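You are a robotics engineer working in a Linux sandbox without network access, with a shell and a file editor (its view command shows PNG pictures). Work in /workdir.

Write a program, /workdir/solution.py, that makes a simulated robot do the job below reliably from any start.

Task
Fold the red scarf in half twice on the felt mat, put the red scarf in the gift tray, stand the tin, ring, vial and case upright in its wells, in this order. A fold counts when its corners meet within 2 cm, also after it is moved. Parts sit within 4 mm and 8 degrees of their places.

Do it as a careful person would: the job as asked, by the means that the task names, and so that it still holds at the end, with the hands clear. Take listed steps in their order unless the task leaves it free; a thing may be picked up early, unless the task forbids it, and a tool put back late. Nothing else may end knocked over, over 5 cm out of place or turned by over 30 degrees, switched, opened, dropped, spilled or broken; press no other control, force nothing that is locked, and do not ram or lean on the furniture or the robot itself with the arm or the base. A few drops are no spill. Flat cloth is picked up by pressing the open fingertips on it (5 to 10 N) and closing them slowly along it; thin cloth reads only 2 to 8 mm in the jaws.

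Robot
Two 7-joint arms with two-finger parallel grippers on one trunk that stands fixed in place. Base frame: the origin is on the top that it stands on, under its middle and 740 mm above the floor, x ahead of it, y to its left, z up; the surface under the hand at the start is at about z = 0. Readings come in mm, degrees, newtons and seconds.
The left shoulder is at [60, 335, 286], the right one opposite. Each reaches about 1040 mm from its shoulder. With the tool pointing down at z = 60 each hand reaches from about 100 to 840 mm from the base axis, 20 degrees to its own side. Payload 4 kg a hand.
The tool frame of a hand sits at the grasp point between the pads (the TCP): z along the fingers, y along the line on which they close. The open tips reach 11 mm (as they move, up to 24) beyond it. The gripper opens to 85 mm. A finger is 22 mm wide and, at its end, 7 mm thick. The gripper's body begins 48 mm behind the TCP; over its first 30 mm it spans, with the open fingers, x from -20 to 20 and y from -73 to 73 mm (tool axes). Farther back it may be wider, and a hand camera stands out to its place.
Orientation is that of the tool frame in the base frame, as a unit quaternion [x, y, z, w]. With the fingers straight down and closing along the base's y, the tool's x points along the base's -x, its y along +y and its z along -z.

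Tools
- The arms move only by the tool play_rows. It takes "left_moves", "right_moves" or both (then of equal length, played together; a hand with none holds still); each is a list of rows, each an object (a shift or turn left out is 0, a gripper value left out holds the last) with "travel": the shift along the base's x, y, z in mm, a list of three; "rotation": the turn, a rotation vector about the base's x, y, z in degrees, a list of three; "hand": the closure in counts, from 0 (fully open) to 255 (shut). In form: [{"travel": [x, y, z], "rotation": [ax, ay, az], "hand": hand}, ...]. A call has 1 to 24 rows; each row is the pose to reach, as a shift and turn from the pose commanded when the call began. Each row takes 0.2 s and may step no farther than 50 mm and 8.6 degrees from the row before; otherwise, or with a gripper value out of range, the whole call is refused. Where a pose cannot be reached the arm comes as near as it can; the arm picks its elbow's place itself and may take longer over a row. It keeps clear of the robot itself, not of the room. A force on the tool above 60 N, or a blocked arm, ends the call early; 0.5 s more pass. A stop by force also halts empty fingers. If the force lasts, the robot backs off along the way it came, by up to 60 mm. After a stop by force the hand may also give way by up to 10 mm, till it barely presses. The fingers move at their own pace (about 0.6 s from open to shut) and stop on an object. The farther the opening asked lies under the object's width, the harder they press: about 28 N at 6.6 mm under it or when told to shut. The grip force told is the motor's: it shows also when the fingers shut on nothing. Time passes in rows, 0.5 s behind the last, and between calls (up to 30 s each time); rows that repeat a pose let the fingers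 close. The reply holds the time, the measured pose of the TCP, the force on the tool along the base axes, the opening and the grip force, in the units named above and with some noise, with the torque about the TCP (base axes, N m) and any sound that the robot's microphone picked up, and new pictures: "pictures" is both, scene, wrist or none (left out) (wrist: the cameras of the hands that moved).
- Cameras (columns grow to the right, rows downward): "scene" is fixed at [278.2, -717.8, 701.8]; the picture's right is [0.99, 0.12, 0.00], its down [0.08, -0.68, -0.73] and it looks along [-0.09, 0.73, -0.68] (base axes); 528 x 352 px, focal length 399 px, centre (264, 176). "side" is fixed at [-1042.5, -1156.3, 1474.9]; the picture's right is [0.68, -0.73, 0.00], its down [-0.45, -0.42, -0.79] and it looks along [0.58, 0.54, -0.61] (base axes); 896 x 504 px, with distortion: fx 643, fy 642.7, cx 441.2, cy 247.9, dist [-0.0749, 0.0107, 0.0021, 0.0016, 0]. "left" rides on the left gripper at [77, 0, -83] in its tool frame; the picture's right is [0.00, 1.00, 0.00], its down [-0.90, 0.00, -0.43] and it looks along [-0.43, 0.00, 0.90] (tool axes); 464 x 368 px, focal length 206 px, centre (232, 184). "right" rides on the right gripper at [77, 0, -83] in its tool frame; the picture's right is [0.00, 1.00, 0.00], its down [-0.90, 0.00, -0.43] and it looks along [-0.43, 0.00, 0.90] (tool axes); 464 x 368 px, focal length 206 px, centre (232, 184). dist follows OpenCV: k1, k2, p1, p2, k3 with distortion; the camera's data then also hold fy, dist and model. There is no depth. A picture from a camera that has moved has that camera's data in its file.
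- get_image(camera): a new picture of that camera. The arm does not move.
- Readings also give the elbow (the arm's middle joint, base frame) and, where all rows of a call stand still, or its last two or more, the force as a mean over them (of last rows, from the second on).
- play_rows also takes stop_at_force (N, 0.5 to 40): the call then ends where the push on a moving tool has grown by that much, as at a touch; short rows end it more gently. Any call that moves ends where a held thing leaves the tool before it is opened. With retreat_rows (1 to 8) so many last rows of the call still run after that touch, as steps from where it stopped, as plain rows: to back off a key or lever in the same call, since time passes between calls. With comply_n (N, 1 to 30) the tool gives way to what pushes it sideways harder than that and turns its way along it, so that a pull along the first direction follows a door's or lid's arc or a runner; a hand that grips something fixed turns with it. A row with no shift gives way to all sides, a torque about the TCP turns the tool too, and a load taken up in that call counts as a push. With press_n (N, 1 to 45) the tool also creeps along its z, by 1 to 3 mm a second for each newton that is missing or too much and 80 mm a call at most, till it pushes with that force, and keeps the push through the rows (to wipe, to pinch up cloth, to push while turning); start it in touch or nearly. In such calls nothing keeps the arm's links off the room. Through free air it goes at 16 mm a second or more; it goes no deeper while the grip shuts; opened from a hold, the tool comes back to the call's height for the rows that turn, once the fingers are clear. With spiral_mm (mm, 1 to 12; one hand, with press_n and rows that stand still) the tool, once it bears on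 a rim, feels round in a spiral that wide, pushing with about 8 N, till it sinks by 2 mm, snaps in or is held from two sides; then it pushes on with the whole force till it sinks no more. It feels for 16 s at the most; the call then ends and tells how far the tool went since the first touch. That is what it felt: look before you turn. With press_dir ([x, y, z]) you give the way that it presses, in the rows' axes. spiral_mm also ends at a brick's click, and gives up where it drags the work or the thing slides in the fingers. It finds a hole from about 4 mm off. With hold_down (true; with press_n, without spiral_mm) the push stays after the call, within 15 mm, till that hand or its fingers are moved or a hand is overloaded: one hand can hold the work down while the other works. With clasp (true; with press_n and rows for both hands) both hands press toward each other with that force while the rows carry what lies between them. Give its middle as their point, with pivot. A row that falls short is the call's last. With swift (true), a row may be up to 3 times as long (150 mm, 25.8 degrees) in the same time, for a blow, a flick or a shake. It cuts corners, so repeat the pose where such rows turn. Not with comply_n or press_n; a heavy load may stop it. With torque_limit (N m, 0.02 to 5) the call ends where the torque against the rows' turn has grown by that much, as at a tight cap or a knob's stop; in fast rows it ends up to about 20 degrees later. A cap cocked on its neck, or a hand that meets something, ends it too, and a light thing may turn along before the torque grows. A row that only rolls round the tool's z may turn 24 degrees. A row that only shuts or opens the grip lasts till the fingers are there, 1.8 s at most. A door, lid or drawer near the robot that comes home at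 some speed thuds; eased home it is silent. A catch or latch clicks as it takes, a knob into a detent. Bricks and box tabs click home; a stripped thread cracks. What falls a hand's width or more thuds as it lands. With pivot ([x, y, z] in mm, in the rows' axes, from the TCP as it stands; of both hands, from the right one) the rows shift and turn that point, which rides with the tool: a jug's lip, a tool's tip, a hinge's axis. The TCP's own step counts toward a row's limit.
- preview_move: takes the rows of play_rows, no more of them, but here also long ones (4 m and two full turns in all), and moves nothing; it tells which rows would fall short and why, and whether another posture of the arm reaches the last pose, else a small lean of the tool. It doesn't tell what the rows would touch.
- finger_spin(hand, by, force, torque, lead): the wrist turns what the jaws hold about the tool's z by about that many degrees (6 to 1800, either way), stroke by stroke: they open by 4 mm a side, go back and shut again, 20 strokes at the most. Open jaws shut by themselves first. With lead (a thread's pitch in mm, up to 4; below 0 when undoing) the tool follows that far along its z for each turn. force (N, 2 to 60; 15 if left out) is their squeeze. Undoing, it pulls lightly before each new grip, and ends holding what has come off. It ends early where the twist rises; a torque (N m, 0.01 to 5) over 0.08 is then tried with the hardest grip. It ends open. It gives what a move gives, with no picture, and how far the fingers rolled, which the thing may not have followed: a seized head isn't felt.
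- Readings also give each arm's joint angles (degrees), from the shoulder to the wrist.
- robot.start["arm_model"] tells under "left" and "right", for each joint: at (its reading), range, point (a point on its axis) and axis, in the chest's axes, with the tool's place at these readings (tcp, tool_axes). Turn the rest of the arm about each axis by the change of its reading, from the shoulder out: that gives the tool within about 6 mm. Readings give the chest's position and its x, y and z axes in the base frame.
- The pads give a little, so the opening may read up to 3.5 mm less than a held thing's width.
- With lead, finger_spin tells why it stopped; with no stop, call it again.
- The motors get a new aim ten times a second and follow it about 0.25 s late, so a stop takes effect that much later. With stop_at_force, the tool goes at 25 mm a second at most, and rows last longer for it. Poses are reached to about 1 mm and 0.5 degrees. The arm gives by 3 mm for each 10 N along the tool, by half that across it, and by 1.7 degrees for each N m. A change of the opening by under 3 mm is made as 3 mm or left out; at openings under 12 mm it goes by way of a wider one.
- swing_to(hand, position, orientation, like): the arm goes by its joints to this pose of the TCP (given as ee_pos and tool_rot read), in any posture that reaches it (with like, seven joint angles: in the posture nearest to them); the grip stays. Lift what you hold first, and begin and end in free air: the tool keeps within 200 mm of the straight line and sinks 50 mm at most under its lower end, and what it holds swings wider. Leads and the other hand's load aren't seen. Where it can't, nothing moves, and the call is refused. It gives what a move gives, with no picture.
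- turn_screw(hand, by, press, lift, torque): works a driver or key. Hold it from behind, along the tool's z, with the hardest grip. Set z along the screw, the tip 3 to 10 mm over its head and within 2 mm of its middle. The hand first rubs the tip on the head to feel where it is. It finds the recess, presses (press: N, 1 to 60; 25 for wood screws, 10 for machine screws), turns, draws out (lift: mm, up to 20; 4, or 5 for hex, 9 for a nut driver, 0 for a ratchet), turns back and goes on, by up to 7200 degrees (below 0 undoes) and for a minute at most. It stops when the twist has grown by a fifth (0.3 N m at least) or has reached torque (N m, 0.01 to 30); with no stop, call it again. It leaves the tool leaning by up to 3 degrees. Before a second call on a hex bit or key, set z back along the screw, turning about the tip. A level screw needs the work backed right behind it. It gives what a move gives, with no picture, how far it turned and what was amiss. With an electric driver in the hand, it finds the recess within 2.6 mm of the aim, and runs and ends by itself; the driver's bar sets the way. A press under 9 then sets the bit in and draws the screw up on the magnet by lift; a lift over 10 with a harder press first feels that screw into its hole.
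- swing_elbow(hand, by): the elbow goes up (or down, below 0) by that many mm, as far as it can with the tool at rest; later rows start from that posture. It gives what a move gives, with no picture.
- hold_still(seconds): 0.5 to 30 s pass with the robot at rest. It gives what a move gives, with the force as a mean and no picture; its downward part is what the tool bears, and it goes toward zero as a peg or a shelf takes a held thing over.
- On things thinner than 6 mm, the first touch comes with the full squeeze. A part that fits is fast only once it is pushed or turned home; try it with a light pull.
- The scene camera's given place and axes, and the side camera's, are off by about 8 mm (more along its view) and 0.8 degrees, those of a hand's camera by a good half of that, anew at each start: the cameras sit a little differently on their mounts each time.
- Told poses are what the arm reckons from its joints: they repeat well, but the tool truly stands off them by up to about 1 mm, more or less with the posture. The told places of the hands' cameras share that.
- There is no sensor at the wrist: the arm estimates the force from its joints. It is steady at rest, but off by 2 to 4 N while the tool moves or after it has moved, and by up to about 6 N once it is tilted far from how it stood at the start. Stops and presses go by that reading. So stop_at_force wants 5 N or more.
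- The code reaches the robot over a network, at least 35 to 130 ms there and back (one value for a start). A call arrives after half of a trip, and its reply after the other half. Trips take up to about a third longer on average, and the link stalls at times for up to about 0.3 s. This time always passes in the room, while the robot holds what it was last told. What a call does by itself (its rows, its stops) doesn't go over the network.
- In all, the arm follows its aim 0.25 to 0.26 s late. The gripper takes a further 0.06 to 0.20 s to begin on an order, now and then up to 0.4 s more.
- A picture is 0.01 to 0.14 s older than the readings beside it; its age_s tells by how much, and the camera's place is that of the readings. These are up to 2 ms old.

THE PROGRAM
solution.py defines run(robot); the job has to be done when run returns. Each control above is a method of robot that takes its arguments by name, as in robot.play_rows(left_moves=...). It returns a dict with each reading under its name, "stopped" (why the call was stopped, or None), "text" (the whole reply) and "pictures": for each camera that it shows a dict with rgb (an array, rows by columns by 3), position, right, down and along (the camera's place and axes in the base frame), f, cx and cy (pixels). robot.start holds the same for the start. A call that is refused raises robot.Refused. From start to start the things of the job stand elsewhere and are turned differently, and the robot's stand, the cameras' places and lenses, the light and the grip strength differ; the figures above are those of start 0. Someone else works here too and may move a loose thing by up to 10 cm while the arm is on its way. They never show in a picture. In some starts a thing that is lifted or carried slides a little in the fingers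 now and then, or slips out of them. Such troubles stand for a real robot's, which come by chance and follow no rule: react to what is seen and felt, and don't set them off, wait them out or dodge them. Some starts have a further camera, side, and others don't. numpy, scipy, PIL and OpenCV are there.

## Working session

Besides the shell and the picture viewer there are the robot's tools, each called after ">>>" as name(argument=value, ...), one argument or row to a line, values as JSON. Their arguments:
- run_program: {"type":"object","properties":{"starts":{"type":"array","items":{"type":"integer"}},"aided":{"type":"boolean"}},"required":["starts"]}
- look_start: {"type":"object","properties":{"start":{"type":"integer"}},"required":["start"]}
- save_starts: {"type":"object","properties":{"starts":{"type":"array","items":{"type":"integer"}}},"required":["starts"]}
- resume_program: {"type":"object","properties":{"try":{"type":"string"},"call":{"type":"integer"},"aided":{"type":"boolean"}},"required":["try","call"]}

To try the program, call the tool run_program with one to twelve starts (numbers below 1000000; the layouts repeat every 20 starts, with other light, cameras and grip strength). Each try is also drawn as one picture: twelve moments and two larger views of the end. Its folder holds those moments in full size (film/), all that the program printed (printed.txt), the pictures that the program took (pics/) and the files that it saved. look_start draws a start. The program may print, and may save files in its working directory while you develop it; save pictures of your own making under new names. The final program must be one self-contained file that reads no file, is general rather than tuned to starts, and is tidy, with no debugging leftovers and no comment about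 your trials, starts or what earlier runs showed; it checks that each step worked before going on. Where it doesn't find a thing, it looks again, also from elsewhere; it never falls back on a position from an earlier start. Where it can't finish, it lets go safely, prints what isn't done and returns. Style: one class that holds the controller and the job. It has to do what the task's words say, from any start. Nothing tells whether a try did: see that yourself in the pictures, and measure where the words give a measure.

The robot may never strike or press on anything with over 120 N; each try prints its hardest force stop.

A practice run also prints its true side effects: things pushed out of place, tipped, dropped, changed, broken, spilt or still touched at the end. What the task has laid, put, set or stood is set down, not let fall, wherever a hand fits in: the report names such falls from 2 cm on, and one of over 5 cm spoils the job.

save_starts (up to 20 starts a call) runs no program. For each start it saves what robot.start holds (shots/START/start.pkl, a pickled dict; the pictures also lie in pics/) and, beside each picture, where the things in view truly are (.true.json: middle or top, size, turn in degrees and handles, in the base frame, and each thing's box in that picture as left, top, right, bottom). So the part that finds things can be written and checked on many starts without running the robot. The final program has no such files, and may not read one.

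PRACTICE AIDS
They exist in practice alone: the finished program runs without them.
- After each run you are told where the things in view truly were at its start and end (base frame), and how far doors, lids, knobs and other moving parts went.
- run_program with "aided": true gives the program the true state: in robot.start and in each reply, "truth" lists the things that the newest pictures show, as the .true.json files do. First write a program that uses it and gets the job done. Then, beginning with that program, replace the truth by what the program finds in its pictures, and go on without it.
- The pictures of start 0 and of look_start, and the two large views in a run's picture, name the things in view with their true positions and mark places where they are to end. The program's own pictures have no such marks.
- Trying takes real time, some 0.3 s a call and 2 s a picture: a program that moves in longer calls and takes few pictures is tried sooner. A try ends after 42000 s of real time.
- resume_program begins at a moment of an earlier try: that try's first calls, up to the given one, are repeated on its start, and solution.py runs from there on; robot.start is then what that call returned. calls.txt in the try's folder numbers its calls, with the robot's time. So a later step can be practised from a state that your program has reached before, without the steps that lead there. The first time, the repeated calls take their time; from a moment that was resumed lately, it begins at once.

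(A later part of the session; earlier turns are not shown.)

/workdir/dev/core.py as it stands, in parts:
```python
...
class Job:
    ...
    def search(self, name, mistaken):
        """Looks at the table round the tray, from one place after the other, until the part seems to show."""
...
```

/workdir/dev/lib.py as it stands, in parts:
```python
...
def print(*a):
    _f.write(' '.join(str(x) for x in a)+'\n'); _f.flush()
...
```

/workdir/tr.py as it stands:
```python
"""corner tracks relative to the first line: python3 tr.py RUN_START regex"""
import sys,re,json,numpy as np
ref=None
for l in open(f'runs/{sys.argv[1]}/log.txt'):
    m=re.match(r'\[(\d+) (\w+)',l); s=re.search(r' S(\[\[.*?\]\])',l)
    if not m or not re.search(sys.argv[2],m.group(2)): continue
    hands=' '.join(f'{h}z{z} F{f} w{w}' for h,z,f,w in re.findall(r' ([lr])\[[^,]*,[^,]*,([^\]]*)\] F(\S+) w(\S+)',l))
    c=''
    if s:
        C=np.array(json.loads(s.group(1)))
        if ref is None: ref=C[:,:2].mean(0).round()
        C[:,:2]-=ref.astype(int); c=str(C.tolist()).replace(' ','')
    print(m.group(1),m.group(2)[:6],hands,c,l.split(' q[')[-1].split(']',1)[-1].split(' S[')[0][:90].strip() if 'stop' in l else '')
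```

>>> run_program(
  starts=[246,247,248,251,252,253,255,256,258,259,262,269],
  aided=true,
)

```text
start 246: the program ran to its end; ended at 171 s after 79 calls; force stops 0; side effects: none; picture: runs/215_start246/film.png
truly, at the start (base frame, mm): red scarf middle [400.0, -47.0, 3.0], its own corners [[220.0, 133.0, 3.0], [220.0, -227.0, 3.0], [580.0, -227.0, 3.0], [580.0, 133.0, 3.0]], 100% lying open; felt mat top [460.0, -27.0, 3.0], turned 90.0 degrees; gift tray top [292.0, -438.0, 4.0], turned 90.0 degrees; hair pin tin middle [269.0, -767.0, 13.0], turned 86.0 degrees; wooden scarf ring middle [412.0, -722.0, 13.0], turned 141.0 degrees; glitter vial middle [91.0, -730.0, 21.0], turned -140.0 degrees; brooch case middle [123.0, -661.0, 15.0], turned 90.0 degrees; bare hair stick middle [232.0, -847.0, 22.0], turned -90.0 degrees; bare hair stick middle [232.0, -885.0, 22.0], turned -90.0 degrees; stick rest middle [210.0, -885.0, 11.0], turned -90.0 degrees; bare hair stick middle [232.0, -923.0, 22.0], turned -90.0 degrees; gift tray middle [292.0, -478.0, 15.0], turned -90.0 degrees
truly, at the end (base frame, mm): red scarf middle [290.0, -430.0, 10.0], its own corners [[372.0, -522.0, 15.0], [358.0, -517.0, 12.0], [358.0, -525.0, 13.0], [358.0, -523.0, 13.0]], 21% lying open; felt mat top [460.0, -27.0, 3.0], turned 90.0 degrees; gift tray top [292.0, -438.0, 4.0], turned 90.0 degrees; hair pin tin middle [269.0, -767.0, 13.0], turned 86.0 degrees; wooden scarf ring middle [412.0, -722.0, 13.0], turned 141.0 degrees; glitter vial middle [91.0, -730.0, 21.0], turned -140.0 degrees; brooch case middle [123.0, -661.0, 15.0], turned 90.0 degrees; gift tray middle [292.0, -478.0, 15.0], turned -90.0 degrees; small wicker basket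 middle [496.0, -487.0, 20.0], turned -90.0 degrees; folded teal t-shirt middle [345.0, 368.0, 31.0], turned -89.0 degrees; folded teal t-shirt middle [355.0, 372.0, 10.0], turned -91.0 degrees

start 247: the program ran to its end; ended at 169 s after 79 calls; force stops 0; side effects: none; picture: runs/215_start247/film.png
truly, at the start (base frame, mm): red scarf middle [400.0, 353.0, 3.0], its own corners [[220.0, 533.0, 3.0], [220.0, 173.0, 3.0], [580.0, 173.0, 3.0], [580.0, 533.0, 3.0]], 100% lying open; felt mat top [460.0, 373.0, 3.0], turned 90.0 degrees; gift tray top [292.0, -37.0, 4.0], turned 90.0 degrees; hair pin tin middle [210.0, -329.0, 13.0], turned -32.0 degrees; wooden scarf ring middle [321.0, -326.0, 13.0], turned -25.0 degrees; glitter vial middle [134.0, -225.0, 21.0], turned 160.0 degrees; brooch case middle [548.0, -322.0, 15.0], turned -35.0 degrees; small wicker basket middle [529.0, -102.0, 20.0], turned -93.0 degrees; gift tray middle [292.0, -77.0, 15.0], turned -90.0 degrees; bare hair stick middle [232.0, -446.0, 22.0], turned -90.0 degrees
truly, at the end (base frame, mm): red scarf middle [287.0, -28.0, 9.0], its own corners [[363.0, -122.0, 8.0], [364.0, -114.0, 5.0], [363.0, -120.0, 5.0], [355.0, -121.0, 5.0]], 22% lying open; felt mat top [460.0, 373.0, 3.0], turned 90.0 degrees; gift tray top [292.0, -37.0, 4.0], turned 90.0 degrees; hair pin tin middle [210.0, -329.0, 13.0], turned -32.0 degrees; wooden scarf ring middle [321.0, -326.0, 13.0], turned -25.0 degrees; glitter vial middle [134.0, -225.0, 21.0], turned 160.0 degrees; brooch case middle [548.0, -322.0, 15.0], turned -35.0 degrees; gift tray middle [292.0, -77.0, 15.0], turned -90.0 degrees; small wicker basket middle [529.0, -102.0, 20.0], turned -93.0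 degrees; folded teal t-shirt middle [345.0, 768.0, 31.0], turned -89.0 degrees; folded teal t-shirt middle [355.0, 772.0, 10.0], turned -91.0 degrees

start 248: the program ran to its end; ended at 166 s after 78 calls; force stops 0; side effects: none; picture: runs/215_start248/film.png
truly, at the start (base frame, mm): red scarf middle [400.0, 353.0, 3.0], its own corners [[220.0, 533.0, 3.0], [220.0, 173.0, 3.0], [580.0, 173.0, 3.0], [580.0, 533.0, 3.0]], 100% lying open; felt mat top [460.0, 373.0, 3.0], turned 90.0 degrees; gift tray top [292.0, -38.0, 4.0], turned 90.0 degrees; hair pin tin middle [267.0, -333.0, 13.0], turned -120.0 degrees; wooden scarf ring middle [85.0, -215.0, 13.0], turned -64.0 degrees; glitter vial middle [418.0, -371.0, 21.0], turned 118.0 degrees; brooch case middle [506.0, -316.0, 15.0], turned 105.0 degrees; small wicker basket middle [502.0, -87.0, 20.0], turned -92.0 degrees; gift tray middle [292.0, -78.0, 15.0], turned -90.0 degrees; bare hair stick middle [232.0, -447.0, 22.0], turned -90.0 degrees
truly, at the end (base frame, mm): red scarf middle [288.0, -26.0, 11.0], its own corners [[367.0, -111.0, 12.0], [370.0, -106.0, 13.0], [369.0, -113.0, 13.0], [362.0, -108.0, 10.0]], 21% lying open; felt mat top [460.0, 373.0, 3.0], turned 90.0 degrees; gift tray top [292.0, -38.0, 4.0], turned 90.0 degrees; hair pin tin middle [267.0, -333.0, 13.0], turned -120.0 degrees; wooden scarf ring middle [85.0, -215.0, 13.0], turned -64.0 degrees; glitter vial middle [418.0, -371.0, 21.0], turned 118.0 degrees; brooch case middle [506.0, -316.0, 15.0], turned 105.0 degrees; gift tray middle [292.0, -78.0, 15.0], turned -90.0 degrees; small wicker basket middle [502.0, -87.0, 20.0], turned -92.0 degrees; folded teal t-shirt middle [345.0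, 768.0, 31.0], turned -89.0 degrees; folded teal t-shirt middle [355.0, 772.0, 10.0], turned -91.0 degrees

start 251: the program ran to its end; ended at 163 s after 78 calls; force stops 0; side effects: none; picture: runs/215_start251/film.png
truly, at the start (base frame, mm): red scarf middle [400.0, 53.0, 3.0], its own corners [[220.0, 233.0, 3.0], [220.0, -127.0, 3.0], [580.0, -127.0, 3.0], [580.0, 233.0, 3.0]], 100% lying open; felt mat top [460.0, 73.0, 3.0], turned 90.0 degrees; gift tray top [292.0, -337.0, 4.0], turned 90.0 degrees; hair pin tin middle [389.0, -616.0, 13.0], turned -72.0 degrees; wooden scarf ring middle [167.0, -580.0, 13.0], turned 93.0 degrees; glitter vial middle [100.0, -637.0, 21.0], turned 35.0 degrees; brooch case middle [513.0, -626.0, 15.0], turned 39.0 degrees; small wicker basket middle [522.0, -391.0, 20.0], turned -99.0 degrees; gift tray middle [292.0, -377.0, 15.0], turned -90.0 degrees
truly, at the end (base frame, mm): red scarf middle [291.0, -331.0, 9.0], its own corners [[367.0, -423.0, 6.0], [369.0, -417.0, 4.0], [364.0, -426.0, 5.0], [363.0, -416.0, 5.0]], 21% lying open; felt mat top [460.0, 73.0, 3.0], turned 90.0 degrees; gift tray top [292.0, -337.0, 4.0], turned 90.0 degrees; hair pin tin middle [389.0, -616.0, 13.0], turned -72.0 degrees; wooden scarf ring middle [167.0, -580.0, 13.0], turned 93.0 degrees; glitter vial middle [100.0, -637.0, 21.0], turned 35.0 degrees; brooch case middle [513.0, -626.0, 15.0], turned 39.0 degrees; gift tray middle [292.0, -377.0, 15.0], turned -90.0 degrees; small wicker basket middle [522.0, -391.0, 20.0], turned -99.0 degrees; folded teal t-shirt middle [345.0, 468.0, 31.0], turned -89.0 degrees; folded teal t-shirt middle [355.0, 472.0, 10.0], turned -91.0 degrees

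start 252: the program ran to its end; ended at 169 s after 79 calls; force stops 0; side effects: none; picture: runs/215_start252/film.png
truly, at the start (base frame, mm): red scarf middle [350.0, 3.0, 3.0], its own corners [[170.0, 183.0, 3.0], [170.0, -177.0, 3.0], [530.0, -177.0, 3.0], [530.0, 183.0, 3.0]], 100% lying open; felt mat top [410.0, 23.0, 3.0], turned 90.0 degrees; gift tray top [242.0, -387.0, 4.0], turned 90.0 degrees; hair pin tin middle [75.0, -614.0, 13.0], turned 163.0 degrees; wooden scarf ring middle [369.0, -690.0, 13.0], turned 30.0 degrees; glitter vial middle [469.0, -695.0, 21.0], turned -77.0 degrees; brooch case middle [290.0, -664.0, 15.0], turned -11.0 degrees; bare hair stick middle [182.0, -796.0, 22.0], turned -90.0 degrees; bare hair stick middle [182.0, -834.0, 22.0], turned -90.0 degrees; bare hair stick middle [182.0, -872.0, 22.0], turned -90.0 degrees; stick rest middle [160.0, -835.0, 11.0], turned -90.0 degrees; pearl bead middle [210.0, -980.0, 11.0], turned -90.0 degrees; pearl bead middle [160.0, -980.0, 11.0], turned -90.0 degrees; spacer bead middle [110.0, -980.0, 8.0], turned -90.0 degrees; bead tray middle [160.0, -1080.0, 5.0], turned -90.0 degrees; gift tray middle [242.0, -427.0, 15.0], turned -90.0 degrees
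truly, at the end (base frame, mm): red scarf middle [230.0, -379.0, 11.0], its own corners [[298.0, -473.0, 5.0], [304.0, -468.0, 4.0], [303.0, -473.0, 4.0], [296.0, -467.0, 5.0]], 20% lying open; felt mat top [410.0, 23.0, 3.0], turned 90.0 degrees; gift tray top [242.0, -387.0, 4.0], turned 90.0 degrees; hair pin tin middle [75.0, -614.0, 13.0], turned 163.0 degrees; wooden scarf ring middle [369.0, -690.0, 13.0], turned 30.0 degrees; glitter vial middle [469.0, -695.0, 21.0], turned -77.0 degrees; brooch case middle [290.0, -664.0, 15.0], turned -11.0 degrees; gift tray middle [242.0, -427.0, 15.0], turned -90.0 degrees; small wicker basket middle [457.0, -438.0, 20.0], turned -92.0 degrees; folded teal t-shirt middle [295.0, 418.0, 31.0], turned -89.0 degrees; folded teal t-shirt middle [305.0, 422.0, 10.0], turned -91.0 degrees; teal t-shirt middle [598.0, 502.0, 40.0], its own corners (two of the hem, then the upper outer ends) [[519.0, 497.0, 9.0], [591.0, 506.0, 9.0], [647.0, 404.0, 9.0], [543.0, 579.0, 9.0]], the middle of its top edge [682.0, 480.0, 13.0], 20% lying open; wicker basket middle [595.0, 493.0, 45.0], turned -90.0 degrees

start 253: the program ran to its end; ended at 171 s after 79 calls; force stops 0; side effects: none; picture: runs/215_start253/film.png
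truly, at the start (base frame, mm): red scarf middle [400.0, 53.0, 3.0], its own corners [[220.0, 233.0, 3.0], [220.0, -127.0, 3.0], [580.0, -127.0, 3.0], [580.0, 233.0, 3.0]], 100% lying open; felt mat top [460.0, 73.0, 3.0], turned 90.0 degrees; gift tray top [292.0, -337.0, 4.0], turned 90.0 degrees; hair pin tin middle [490.0, -626.0, 13.0], turned -103.0 degrees; wooden scarf ring middle [248.0, -629.0, 13.0], turned 62.0 degrees; glitter vial middle [131.0, -597.0, 21.0], turned -55.0 degrees; brooch case middle [358.0, -616.0, 15.0], turned -176.0 degrees; bare hair stick middle [232.0, -746.0, 22.0], turned -90.0 degrees; bare hair stick middle [232.0, -784.0, 22.0], turned -90.0 degrees; stick rest middle [210.0, -785.0, 11.0], turned -90.0 degrees; bare hair stick middle [232.0, -822.0, 22.0], turned -90.0 degrees; pearl bead middle [210.0, -930.0, 11.0], turned -90.0 degrees; spacer bead middle [160.0, -930.0, 8.0], turned -90.0 degrees; pearl bead middle [260.0, -930.0, 11.0], turned -90.0 degrees; gift tray middle [292.0, -377.0, 15.0], turned -90.0 degrees
truly, at the end (base frame, mm): red scarf middle [286.0, -331.0, 11.0], its own corners [[352.0, -420.0, 6.0], [364.0, -418.0, 5.0], [361.0, -425.0, 5.0], [349.0, -410.0, 5.0]], 20% lying open; felt mat top [460.0, 73.0, 3.0], turned 90.0 degrees; gift tray top [292.0, -337.0, 4.0], turned 90.0 degrees; hair pin tin middle [490.0, -626.0, 13.0], turned -103.0 degrees; wooden scarf ring middle [248.0, -629.0, 13.0], turned 62.0 degrees; glitter vial middle [131.0, -597.0, 21.0], turned -55.0 degrees; brooch case middle [358.0, -616.0, 15.0], turned -176.0 degrees; gift tray middle [292.0, -377.0, 15.0], turned -90.0 degrees; small wicker basket middle [560.0, -394.0, 20.0], turned -97.0 degrees; folded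 teal t-shirt middle [345.0, 468.0, 31.0], turned -89.0 degrees; folded teal t-shirt middle [355.0, 472.0, 10.0], turned -91.0 degrees

start 255: the program ran to its end; ended at 169 s after 80 calls; force stops 0; side effects: none; picture: runs/215_start255/film.png
truly, at the start (base frame, mm): red scarf middle [350.0, 3.0, 3.0], its own corners [[170.0, 183.0, 3.0], [170.0, -177.0, 3.0], [530.0, -177.0, 3.0], [530.0, 183.0, 3.0]], 100% lying open; felt mat top [410.0, 23.0, 3.0], turned 90.0 degrees; gift tray top [242.0, -387.0, 4.0], turned 90.0 degrees; hair pin tin middle [44.0, -629.0, 13.0], turned 74.0 degrees; wooden scarf ring middle [260.0, -647.0, 13.0], turned -21.0 degrees; glitter vial middle [366.0, -710.0, 21.0], turned 144.0 degrees; brooch case middle [429.0, -690.0, 15.0], turned -3.0 degrees; bare hair stick middle [182.0, -796.0, 22.0], turned -90.0 degrees; bare hair stick middle [182.0, -834.0, 22.0], turned -90.0 degrees; bare hair stick middle [182.0, -872.0, 22.0], turned -90.0 degrees; stick rest middle [160.0, -835.0, 11.0], turned -90.0 degrees; pearl bead middle [210.0, -980.0, 11.0], turned -90.0 degrees; pearl bead middle [160.0, -980.0, 11.0], turned -90.0 degrees; spacer bead middle [110.0, -980.0, 8.0], turned -90.0 degrees; bead tray middle [160.0, -1080.0, 5.0], turned -90.0 degrees; gift tray middle [242.0, -427.0, 15.0], turned -90.0 degrees
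truly, at the end (base frame, mm): red scarf middle [242.0, -381.0, 9.0], its own corners [[332.0, -468.0, 4.0], [305.0, -471.0, 4.0], [310.0, -476.0, 5.0], [310.0, -472.0, 5.0]], 22% lying open; felt mat top [410.0, 23.0, 3.0], turned 90.0 degrees; gift tray top [242.0, -387.0, 4.0], turned 90.0 degrees; hair pin tin middle [44.0, -629.0, 13.0], turned 74.0 degrees; wooden scarf ring middle [260.0, -647.0, 13.0], turned -21.0 degrees; glitter vial middle [366.0, -710.0, 21.0], turned 144.0 degrees; brooch case middle [429.0, -690.0, 15.0], turned -3.0 degrees; gift tray middle [242.0, -427.0, 15.0], turned -90.0 degrees; small wicker basket middle [490.0, -452.0, 20.0], turned -93.0 degrees; folded teal t-shirt middle [295.0, 418.0, 31.0], turned -89.0 degrees; folded teal t-shirt middle [305.0, 422.0, 10.0], turned -91.0 degrees; teal t-shirt middle [598.0, 502.0, 40.0], its own corners (two of the hem, then the upper outer ends) [[519.0, 497.0, 9.0], [591.0, 506.0, 9.0], [647.0, 404.0, 9.0], [543.0, 579.0, 9.0]], the middle of its top edge [682.0, 480.0, 13.0], 20% lying open; wicker basket middle [595.0, 493.0, 45.0], turned -90.0 degrees

start 256: the program ran to its end; ended at 169 s after 79 calls; force stops 0; side effects: none; picture: runs/215_start256/film.png
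truly, at the start (base frame, mm): red scarf middle [400.0, 303.0, 3.0], its own corners [[220.0, 483.0, 3.0], [220.0, 123.0, 3.0], [580.0, 123.0, 3.0], [580.0, 483.0, 3.0]], 100% lying open; felt mat top [460.0, 323.0, 3.0], turned 90.0 degrees; gift tray top [292.0, -87.0, 4.0], turned 90.0 degrees; hair pin tin middle [237.0, -346.0, 13.0], turned -85.0 degrees; wooden scarf ring middle [433.0, -378.0, 13.0], turned 1.0 degrees; glitter vial middle [605.0, -348.0, 21.0], turned -138.0 degrees; brooch case middle [329.0, -384.0, 15.0], turned 121.0 degrees; small wicker basket middle [496.0, -137.0, 20.0], turned -90.0 degrees; gift tray middle [292.0, -127.0, 15.0], turned -90.0 degrees; bare hair stick middle [232.0, -496.0, 22.0], turned -90.0 degrees; bare hair stick middle [232.0, -534.0, 22.0], turned -90.0 degrees; stick rest middle [210.0, -535.0, 11.0], turned -90.0 degrees; hair stick pattern card middle [619.0, -695.0, 133.0], turned -90.0 degrees; bare hair stick middle [232.0, -572.0, 22.0], turned -90.0 degrees
truly, at the end (base frame, mm): red scarf middle [284.0, -81.0, 11.0], its own corners [[355.0, -170.0, 28.0], [366.0, -164.0, 4.0], [355.0, -184.0, 9.0], [341.0, -173.0, 15.0]], 22% lying open; felt mat top [460.0, 323.0, 3.0], turned 90.0 degrees; gift tray top [292.0, -87.0, 4.0], turned 90.0 degrees; hair pin tin middle [237.0, -346.0, 13.0], turned -85.0 degrees; wooden scarf ring middle [433.0, -378.0, 13.0], turned 1.0 degrees; glitter vial middle [605.0, -348.0, 21.0], turned -138.0 degrees; brooch case middle [329.0, -384.0, 15.0], turned 121.0 degrees; gift tray middle [292.0, -127.0, 15.0], turned -90.0 degrees; small wicker basket middle [496.0, -137.0, 20.0], turned -90.0 degrees; folded teal t-shirt middle [345.0, 718.0, 31.0],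 turned -89.0 degrees; folded teal t-shirt middle [355.0, 722.0, 10.0], turned -91.0 degrees

start 258: the program ran to its end; ended at 168 s after 78 calls; force stops 0; side effects: none; picture: runs/215_start258/film.png
truly, at the start (base frame, mm): red scarf middle [350.0, 353.0, 3.0], its own corners [[170.0, 533.0, 3.0], [170.0, 173.0, 3.0], [530.0, 173.0, 3.0], [530.0, 533.0, 3.0]], 100% lying open; felt mat top [410.0, 373.0, 3.0], turned 90.0 degrees; gift tray top [242.0, -37.0, 4.0], turned 90.0 degrees; hair pin tin middle [373.0, -303.0, 13.0], turned -97.0 degrees; wooden scarf ring middle [189.0, -349.0, 13.0], turned 143.0 degrees; glitter vial middle [449.0, -348.0, 21.0], turned 24.0 degrees; brooch case middle [179.0, -275.0, 15.0], turned -66.0 degrees; small wicker basket middle [482.0, -85.0, 20.0], turned -90.0 degrees; hair stick pattern card middle [569.0, -645.0, 133.0], turned -90.0 degrees
truly, at the end (base frame, mm): red scarf middle [243.0, -30.0, 9.0], its own corners [[328.0, -109.0, 18.0], [321.0, -115.0, 4.0], [317.0, -124.0, 5.0], [316.0, -117.0, 5.0]], 22% lying open; felt mat top [410.0, 373.0, 3.0], turned 90.0 degrees; gift tray top [242.0, -37.0, 4.0], turned 90.0 degrees; hair pin tin middle [373.0, -303.0, 13.0], turned -97.0 degrees; wooden scarf ring middle [189.0, -349.0, 13.0], turned 143.0 degrees; glitter vial middle [449.0, -348.0, 21.0], turned 24.0 degrees; brooch case middle [179.0, -275.0, 15.0], turned -66.0 degrees; gift tray middle [242.0, -77.0, 15.0], turned -90.0 degrees; small wicker basket middle [482.0, -85.0, 20.0], turned -90.0 degrees; folded teal t-shirt middle [295.0, 768.0, 31.0], turned -89.0 degrees; folded teal t-shirt middle [305.0, 772.0, 10.0], turned -91.0 degrees

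start 259: the program ran to its end; ended at 169 s after 78 calls; force stops 0; side effects: none; picture: runs/215_start259/film.png
truly, at the start (base frame, mm): red scarf middle [350.0, 3.0, 3.0], its own corners [[170.0, 183.0, 3.0], [170.0, -177.0, 3.0], [530.0, -177.0, 3.0], [530.0, 183.0, 3.0]], 100% lying open; felt mat top [410.0, 23.0, 3.0], turned 90.0 degrees; gift tray top [242.0, -387.0, 4.0], turned 90.0 degrees; hair pin tin middle [191.0, -636.0, 13.0], turned 131.0 degrees; wooden scarf ring middle [418.0, -670.0, 13.0], turned 155.0 degrees; glitter vial middle [38.0, -625.0, 21.0], turned -22.0 degrees; brooch case middle [319.0, -651.0, 15.0], turned -34.0 degrees; small wicker basket middle [489.0, -452.0, 20.0], turned -83.0 degrees; gift tray middle [242.0, -427.0, 15.0], turned -90.0 degrees; bare hair stick middle [182.0, -796.0, 22.0], turned -90.0 degrees; bare hair stick middle [182.0, -834.0, 22.0], turned -90.0 degrees
truly, at the end (base frame, mm): red scarf middle [234.0, -380.0, 11.0], its own corners [[300.0, -462.0, 18.0], [306.0, -470.0, 4.0], [305.0, -478.0, 5.0], [301.0, -458.0, 5.0]], 20% lying open; felt mat top [410.0, 23.0, 3.0], turned 90.0 degrees; gift tray top [242.0, -387.0, 4.0], turned 90.0 degrees; hair pin tin middle [191.0, -636.0, 13.0], turned 131.0 degrees; wooden scarf ring middle [418.0, -670.0, 13.0], turned 155.0 degrees; glitter vial middle [38.0, -625.0, 21.0], turned -22.0 degrees; brooch case middle [319.0, -651.0, 15.0], turned -34.0 degrees; gift tray middle [242.0, -427.0, 15.0], turned -90.0 degrees; small wicker basket middle [489.0, -452.0, 20.0], turned -83.0 degrees; folded teal t-shirt middle [295.0, 418.0, 31.0], turned -89.0 degrees; folded teal t-shirt middle [305.0, 422.0, 10.0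], turned -91.0 degrees; teal t-shirt middle [598.0, 502.0, 40.0], its own corners (two of the hem, then the upper outer ends) [[519.0, 497.0, 9.0], [591.0, 506.0, 9.0], [647.0, 404.0, 9.0], [543.0, 579.0, 9.0]], the middle of its top edge [682.0, 480.0, 13.0], 20% lying open; wicker basket middle [595.0, 493.0, 45.0], turned -90.0 degrees

start 262: the program ran to its end; ended at 173 s after 79 calls; force stops 0; side effects: none; picture: runs/215_start262/film.png
truly, at the start (base frame, mm): red scarf middle [400.0, 153.0, 3.0], its own corners [[220.0, 333.0, 3.0], [220.0, -27.0, 3.0], [580.0, -27.0, 3.0], [580.0, 333.0, 3.0]], 100% lying open; felt mat top [460.0, 173.0, 3.0], turned 90.0 degrees; gift tray top [292.0, -238.0, 4.0], turned 90.0 degrees; hair pin tin middle [545.0, -533.0, 13.0], turned -57.0 degrees; wooden scarf ring middle [162.0, -542.0, 13.0], turned -142.0 degrees; glitter vial middle [369.0, -502.0, 21.0], turned 82.0 degrees; brooch case middle [301.0, -531.0, 15.0], turned -171.0 degrees; bare hair stick middle [232.0, -647.0, 22.0], turned -90.0 degrees; bare hair stick middle [232.0, -685.0, 22.0], turned -90.0 degrees; hair stick pattern card middle [619.0, -845.0, 133.0], turned -90.0 degrees; bare hair stick middle [232.0, -723.0, 22.0], turned -90.0 degrees; stick rest middle [210.0, -685.0, 11.0], turned -90.0 degrees; pearl bead middle [260.0, -830.0, 11.0], turned -90.0 degrees; pearl bead middle [210.0, -830.0, 11.0], turned -90.0 degrees; spacer bead middle [160.0, -830.0, 8.0], turned -90.0 degrees; small wicker basket middle [531.0, -291.0, 20.0], turned -88.0 degrees
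truly, at the end (base frame, mm): red scarf middle [284.0, -232.0, 10.0], its own corners [[347.0, -328.0, 6.0], [361.0, -320.0, 5.0], [359.0, -325.0, 5.0], [346.0, -324.0, 5.0]], 21% lying open; felt mat top [460.0, 173.0, 3.0], turned 90.0 degrees; gift tray top [292.0, -238.0, 4.0], turned 90.0 degrees; hair pin tin middle [545.0, -533.0, 13.0], turned -57.0 degrees; wooden scarf ring middle [162.0, -542.0, 13.0], turned -142.0 degrees; glitter vial middle [369.0, -502.0, 21.0], turned 82.0 degrees; brooch case middle [301.0, -531.0, 15.0], turned -171.0 degrees; gift tray middle [292.0, -278.0, 15.0], turned -90.0 degrees; small wicker basket middle [531.0, -291.0, 20.0], turned -88.0 degrees; folded teal t-shirt middle [345.0, 568.0, 31.0], turned -89.0 degrees; folded teal t-shirt middle [355.0, 572.0, 10.0], turned -91.0 degrees

start 269: the program ran to its end; ended at 168 s after 79 calls; force stops 0; side effects: none; picture: runs/215_start269/film.png
truly, at the start (base frame, mm): red scarf middle [350.0, -97.0, 3.0], its own corners [[170.0, 83.0, 3.0], [170.0, -277.0, 3.0], [530.0, -277.0, 3.0], [530.0, 83.0, 3.0]], 100% lying open; felt mat top [410.0, -77.0, 3.0], turned 90.0 degrees; gift tray top [242.0, -487.0, 4.0], turned 90.0 degrees; hair pin tin middle [11.0, -748.0, 13.0], turned 102.0 degrees; wooden scarf ring middle [230.0, -786.0, 13.0], turned 177.0 degrees; glitter vial middle [86.0, -677.0, 21.0], turned -39.0 degrees; brooch case middle [464.0, -746.0, 15.0], turned -91.0 degrees; bare hair stick middle [182.0, -896.0, 22.0], turned -90.0 degrees; bare hair stick middle [182.0, -934.0, 22.0], turned -90.0 degrees; stick rest middle [160.0, -935.0, 11.0], turned -90.0 degrees; bare hair stick middle [182.0, -972.0, 22.0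], turned -90.0 degrees; spacer bead middle [110.0, -1080.0, 8.0], turned -90.0 degrees; pearl bead middle [160.0, -1080.0, 11.0], turned -90.0 degrees; gift tray middle [242.0, -527.0, 15.0], turned -90.0 degrees; pearl bead middle [210.0, -1080.0, 11.0], turned -90.0 degrees
truly, at the end (base frame, mm): red scarf middle [227.0, -478.0, 11.0], its own corners [[291.0, -575.0, 6.0], [308.0, -563.0, 5.0], [300.0, -573.0, 5.0], [287.0, -563.0, 5.0]], 20% lying open; felt mat top [410.0, -77.0, 3.0], turned 90.0 degrees; gift tray top [242.0, -487.0, 4.0], turned 90.0 degrees; hair pin tin middle [11.0, -748.0, 13.0], turned 102.0 degrees; wooden scarf ring middle [230.0, -786.0, 13.0], turned 177.0 degrees; glitter vial middle [86.0, -677.0, 21.0], turned -39.0 degrees; brooch case middle [464.0, -746.0, 15.0], turned -91.0 degrees; gift tray middle [242.0, -527.0, 15.0], turned -90.0 degrees; small wicker basket middle [462.0, -536.0, 20.0], turned -96.0 degrees; folded teal t-shirt middle [295.0, 318.0, 31.0], turned -89.0 degrees; folded teal t-shirt middle [305.0, 322.0, 10.0], turned -91.0 degrees; teal t-shirt middle [598.0, 402.0, 40.0], its own corners (two of the hem, then the upper outer ends) [[519.0, 397.0, 9.0], [591.0, 406.0, 9.0], [647.0, 304.0, 9.0], [543.0, 479.0, 9.0]], the middle of its top edge [682.0, 380.0, 13.0], 20% lying open; wicker basket middle [595.0, 393.0, 45.0], turned -90.0 degrees
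```

```bash
cd /workdir; python3 cs.py 215 lifted
```

```text
246 s35 l4.9 r4.9 [161,145,158,161][0,-1][-13,-1]
    flip [[7,1],[-8,0],[0,0],[0,-1]] z4 =15
    lifted left [[9,2],[-9,0],[0,0],[-1,-1]] z4 =18
    lifted right [[9,2],[-8,0],[0,0],[-2,-1]] z7 =18
    lifted 0.00 w2.0,2.0 [[10,3],[-6,1],[-2,-3],[-3,-2]] z5 =16 bay[-76,86,-86,95] -> [[10,0],[-4,5],[-4,-3],[-4,-1]] z15 ==15
247 s27 l6.4 r6.0 [161,158,157,163][-2,4][1,5]
    flip [[0,-5],[1,5],[0,1],[-1,-1]] z5 =10
    lifted left [[2,-3],[0,5],[0,0],[-2,-1]] z4 =8
    lifted right [[-1,-5],[3,5],[2,1],[-5,-2]] z5 =11
    lifted 0.00 w2.0,2.0 [[4,-1],[0,3],[0,-1],[-4,-1]] z4 =8 bay[-85,79,-82,96] -> [[2,-3],[3,5],[2,-1],[-6,-2]] z8 ==11
248 s28 l4.3 r5.0 [157,159,160,160][-3,3][-1,5]
    flip [[0,-4],[0,4],[-2,-2],[0,2]] z9 =9
    lifted left [[4,-1],[-1,3],[-2,-3],[-1,1]] z7 =6
    lifted right [[-2,-3],[4,4],[3,-2],[-5,0]] z9 =10
    lifted 0.00 w2.0,2.0 [[0,0],[4,2],[2,-2],[-6,0]] z7 =10 bay[-82,78,-74,109] -> [[0,-2],[3,4],[2,-4],[-5,2]] z13 ==9
251 s20 l7.9 r6.7 [148,162,162,157][-9,6][0,6]
    flip [[0,-5],[0,3],[-1,-3],[2,5]] z5 =10
    lifted left [[2,-4],[-2,2],[-2,-4],[2,5]] z4 =9
    lifted right [[-3,-6],[3,5],[1,-3],[-1,5]] z4 =13
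    lifted 0.00 w2.1,2.1 [[-2,-5],[3,3],[0,-4],[-2,5]] z4 =10 bay[-76,82,-85,96] -> [[1,-2],[3,4],[-2,-6],[-3,4]] z6 ==10
252 s28 l5.2 r6.7 [159,162,163,162][-3,3][-1,4]
    flip [[1,-3],[1,3],[1,-1],[-2,2]] z4 =6
    lifted left [[-1,-3],[1,3],[1,-1],[-2,1]] z4 =6
    lifted right [[-6,-6],[8,5],[4,0],[-6,1]] z5 =18
    lifted 0.00 w2.0,2.0 [[-2,0],[5,2],[3,-2],[-6,2]] z4 =11 bay[-94,73,-82,97] -> [[-2,-3],[4,2],[3,-3],[-4,3]] z5 ==9
253 s16 l8.5 r4.0 [161,159,160,159][2,3][-1,3]
    flip [[3,1],[0,0],[0,-6],[-3,5]] z5 =11
    lifted left [[3,1],[0,0],[0,-6],[-3,4]] z5 =10
    lifted right [[-4,-2],[6,2],[6,-4],[-7,5]] z5 =16
    lifted 0.00 w2.1,2.3 [[-4,1],[6,0],[5,-6],[-8,6]] z5 =18 bay[-85,79,-84,95] -> [[-4,-2],[8,0],[4,-7],[-8,8]] z6 ==19
255 s20 l18.7 r5.3 [160,143,154,163][-3,1][-11,1]
    flip [[10,3],[-8,0],[-2,-3],[-2,0]] z4 =18
    lifted left [[11,3],[-8,-1],[-2,-3],[-1,0]] z4 =19
    lifted right [[10,1],[-6,1],[-2,-2],[-2,-1]] z4 =17
    lifted 0.00 w2.1,2.1 [[14,4],[-8,-1],[-2,-4],[-4,0]] z4 =24 bay[-84,91,-86,96] -> [[18,4],[-9,1],[-4,-4],[-4,0]] z5 ==27
256 s22 l5.4 r5.3 [149,155,157,155][-6,6][-2,6]
    flip [[9,8],[-3,0],[-4,-10],[-2,2]] z11 =24
    lifted left [[9,10],[-2,-1],[-4,-11],[-2,2]] z21 =30
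    lifted right [[-2,5],[8,2],[4,-8],[-10,0]] z34 =33
    lifted 0.00 w2.0,2.0 [[4,5],[8,4],[2,-8],[-14,0]] z5 =21 bay[-88,79,-93,96] -> [[1,3],[12,9],[1,-11],[-13,0]] z28 ==29
258 s18 l4.8 r5.7 [158,159,159,158][0,4][0,4]
    flip [[6,5],[-2,-1],[-4,-7],[0,2]] z17 =21
    lifted left [[6,7],[-2,-2],[-3,-7],[0,2]] z17 =22
    lifted right [[3,4],[0,0],[-1,-5],[-2,2]] z17 =17
    lifted 0.00 w2.3,2.0 [[4,6],[0,0],[-2,-6],[-2,2]] z17 =19 bay[-74,86,-81,100] -> [[8,7],[0,1],[-4,-8],[-4,-1]] z18 ==23
259 s28 l6.8 r5.8 [146,161,160,158][-12,7][1,9]
    flip [[-4,2],[2,2],[0,-8],[3,4]] z17 =17
    lifted left [[-4,4],[2,2],[0,-8],[2,3]] z17 =18
    lifted right [[-10,0],[8,4],[4,-7],[-2,3]] z18 =24
    lifted 0.00 w2.5,2.0 [[-4,6],[4,-2],[2,-10],[-3,5]] z16 =21 bay[-90,75,-87,95] -> [[-3,5],[3,-3],[2,-11],[-2,9]] z18 ==21
262 s16 l6.4 r3.4 [161,158,160,162][-1,3][-2,4]
    flip [[2,-3],[0,4],[2,0],[-4,-1]] z5 =7
    lifted left [[1,-2],[1,4],[1,0],[-4,-2]] z5 =7
    lifted right [[-9,-6],[8,6],[8,2],[-8,-2]] z4 =21
    lifted 0.00 w2.0,2.3 [[-8,-4],[8,4],[8,0],[-9,-2]] z4 =18 bay[-90,78,-86,94] -> [[-6,-4],[8,4],[6,-1],[-7,0]] z6 ==16
269 s29 l6.8 r4.6 [147,161,158,154][-7,8][3,8]
    flip [[4,-3],[-2,3],[-4,-6],[2,7]] z5 =14
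    lifted left [[4,-3],[-1,3],[-4,-5],[0,6]] z5 =12
    lifted right [[-4,-6],[9,6],[5,-2],[-10,2]] z5 =19
    lifted 0.00 w2.0,2.0 [[-5,-4],[11,4],[5,-4],[-10,4]] z4 =21 bay[-100,70,-85,95] -> [[-6,-6],[12,6],[4,-4],[-10,6]] z6 ==21
median [ 0.4 -1.9  3.1  4.   1.9 -4.4 -4.6  1.1 17.5] spreads [9, 9, 10, 11, 15, 16, 19, 21, 21, 23, 27, 29]
```

```bash
cd /workdir
for s in 262 269 256 247; do echo == $s; python3 tr.py 215_start$s 'gather|shut|take_edge' | tail -n +2 | awk 'NF>4' | cut -c1-130 | tail -7; done
python3 - <<'E'
import glob,re,json,numpy as np
for f in sorted(glob.glob('/workdir/runs/21[35]_start*/log.txt')):
    C=None;o=f.split('/')[-2][-3:]
    for l in open(f):
        s=re.search(r' S(\[\[.*?\]\])',l)
        if s: C=np.array(json.loads(s.group(1)))
        if re.match(r'\[\d+ shut',l) and 'pinch' not in o and ' l[' in l and ' r[' in l:
            L,R=[json.loads(x) for x in re.findall(r' [lr](\[.*?\]) F',l)]
            o+=f" pinch C0-C3 {(L[0]-C[0,0])-(C[3,0]-L[0]):.0f} C1-C2 {(R[0]-C[1,0])-(C[2,0]-R[0]):.0f} len {L[0]-C[0,0]:.0f},{R[0]-C[1,0]:.0f},{C[2,0]-R[0]:.0f},{C[3,0]-L[0]:.0f}"
        if re.match(r'\[\d+ fold_once',l) and C is not None and 30<C[0,2]<80 and 'hang' not in o: o+=f" hang {C[3,2]-C[0,2]},{C[2,2]-C[1,2]}"
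        if l.startswith('R lay1'): o+=' '+l[2:].strip()
    print(o)
E
```

```text
== 262
63 gather rz23.5 F[1,-1,-1] w61.9 [[56,-207,4],[70,-196,4],[71,-199,4],[54,-204,4]] 
64 gather rz22.1 F[-1,-2,8] w63.2 [[57,-207,4],[71,-196,4],[71,-199,4],[55,-204,4]] 
65 gather rz27.9 F[-2,0,6] w6.8 [[50,-211,4],[67,-198,4],[68,-201,4],[51,-206,4]] 
66 shut rz27.9 F[-3,-1,7] w6.8  
67 shut rz28.4 F[-2,1,5] w2.3 [[51,-210,4],[68,-197,4],[68,-201,4],[52,-206,4]] 
68 take_e lz80.5 F[-1,-2,0] w2.0 rz82.3 F[1,0,-1] w2.3 [[44,-209,4],[60,-201,3],[60,-204,4],[43,-207,4]] 
69 take_e rz82.2 F[1,0,-1] w2.3 [[44,-209,4],[60,-201,3],[60,-205,4],[43,-207,4]] 
== 269
63 gather rz93.0 F[1,0,1] w62.4 [[116,-65,5],[123,-55,3],[120,-63,4],[111,-57,4]] 
64 gather rz23.6 F[2,0,1] w62.4 [[113,-66,5],[123,-55,4],[120,-63,4],[108,-58,4]] 
65 gather rz21.9 F[0,0,8] w62.8 [[114,-65,5],[123,-55,4],[120,-63,4],[108,-58,4]] 
66 gather rz28.4 F[-2,0,7] w4.8 [[108,-69,5],[123,-55,4],[119,-64,4],[104,-59,4]] 
67 shut rz28.3 F[-2,-2,8] w2.0 [[109,-68,5],[122,-55,4],[118,-64,4],[103,-59,4]] 
68 take_e lz77.8 F[-1,-1,0] w2.0 rz82.0 F[1,1,0] w2.0 [[93,-71,4],[109,-62,3],[103,-70,4],[88,-63,4]] 
69 take_e rz81.5 F[1,1,0] w2.0 [[93,-71,4],[109,-62,3],[103,-70,4],[88,-63,4]] 
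== 256
63 gather rz93.0 F[1,0,2] w62.4 [[71,-192,22],[65,-200,4],[63,-210,5],[59,-199,13]] 
64 gather rz23.8 F[1,0,0] w62.4 [[62,-195,31],[65,-200,4],[62,-210,4],[50,-201,20]] 
65 gather rz22.4 F[0,-2,8] w62.7 [[62,-195,30],[65,-200,4],[62,-210,4],[50,-201,20]] 
66 gather rz28.9 F[-2,-1,7] w5.3 [[55,-198,35],[65,-200,4],[62,-210,4],[48,-202,19]] 
67 shut rz28.7 F[-1,0,7] w2.0 [[56,-197,34],[65,-200,4],[62,-210,4],[47,-202,20]] 
68 take_e lz79.5 F[0,2,0] w2.0 rz79.9 F[1,1,2] w2.0 [[52,-203,5],[56,-204,4],[51,-216,4],[35,-208,4]] 
69 take_e rz80.0 F[1,1,2] w2.0  
== 247
63 gather rz92.6 F[0,0,0] w62.1 [[67,-205,7],[70,-196,4],[69,-201,4],[62,-204,6]] 
64 gather rz24.9 F[-2,0,1] w62.1 [[71,-203,4],[70,-197,3],[69,-201,4],[62,-204,4]] 
65 gather rz22.5 F[-2,-3,9] w62.7 [[71,-203,4],[70,-197,4],[69,-201,4],[62,-204,4]] 
66 gather rz28.6 F[-5,-1,8] w5.6 [[65,-207,5],[69,-197,4],[68,-201,4],[61,-204,4]] 
67 shut rz28.7 F[-5,-1,8] w2.0  
68 take_e lz79.7 F[-2,2,0] w2.0 rz79.0 F[-1,0,0] w2.0 [[61,-208,4],[58,-204,3],[58,-208,4],[52,-207,4]] 
69 take_e rz79.0 F[-2,0,0] w2.0 [[60,-208,4],[57,-204,3],[57,-208,4],[52,-208,4]] 
220 pinch C0-C3 -0 C1-C2 -0 len 164,163,164,164 hang 3,6 lay1 [152,161,160,161] d [-9,7] [1,6]
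221 pinch C0-C3 -3 C1-C2 -1 len 162,164,164,164 hang 1,8 lay1 [158,160,156,163] d [-5,6] [4,8]
222 pinch C0-C3 -0 C1-C2 -1 len 164,164,164,164 hang 2,7 lay1 [149,162,160,156] d [-7,7] [2,8]
223 pinch C0-C3 -4 C1-C2 -1 len 161,162,164,165 hang 2,10 lay1 [159,159,154,163] d [-4,7] [5,7]
224 pinch C0-C3 -0 C1-C2 -0 len 164,163,164,164 hang 2,3 lay1 [150,162,162,159] d [-9,7] [0,7]
229 pinch C0-C3 -1 C1-C2 0 len 163,164,163,164 hang 1,7 lay1 [160,162,160,162] d [-2,4] [2,5]
246 pinch C0-C3 -0 C1-C2 -1 len 163,163,164,163 hang 3,3 lay1 [161,145,158,161] d [0,-1] [-13,-1]
247 pinch C0-C3 -0 C1-C2 -1 len 164,162,164,164 hang 3,7 lay1 [161,158,157,163] d [-2,4] [1,5]
248 pinch C0-C3 -3 C1-C2 0 len 161,164,164,164 hang 0,5 lay1 [157,159,160,160] d [-3,3] [-1,5]
251 pinch C0-C3 0 C1-C2 1 len 164,165,163,164 hang 0,5 lay1 [148,162,162,157] d [-9,6] [0,6]
252 pinch C0-C3 -3 C1-C2 -0 len 161,164,164,164 hang -1,4 lay1 [159,162,163,162] d [-3,3] [-1,4]
253 pinch C0-C3 2 C1-C2 1 len 163,163,161,161 hang 2,4 lay1 [161,159,160,159] d [2,3] [-1,3]
255 pinch C0-C3 0 C1-C2 1 len 164,167,165,164 hang 2,4 lay1 [160,143,154,163] d [-3,1] [-11,1]
256 pinch C0-C3 -3 C1-C2 4 len 159,164,161,161 hang -2,7 lay1 [149,155,157,155] d [-6,6] [-2,6]
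258 pinch C0-C3 -0 C1-C2 0 len 162,162,162,162 hang 3,5 lay1 [158,159,159,158] d [0,4] [0,4]
259 pinch C0-C3 1 C1-C2 -0 len 164,163,164,164 hang 0,4 lay1 [146,161,160,158] d [-12,7] [1,9]
262 pinch C0-C3 -1 C1-C2 -1 len 163,163,163,164 hang 2,3 lay1 [161,158,160,162] d [-1,3] [-2,4]
269 pinch C0-C3 -0 C1-C2 1 len 163,163,162,163 hang -1,7 lay1 [147,161,158,154] d [-7,8] [3,8]
```

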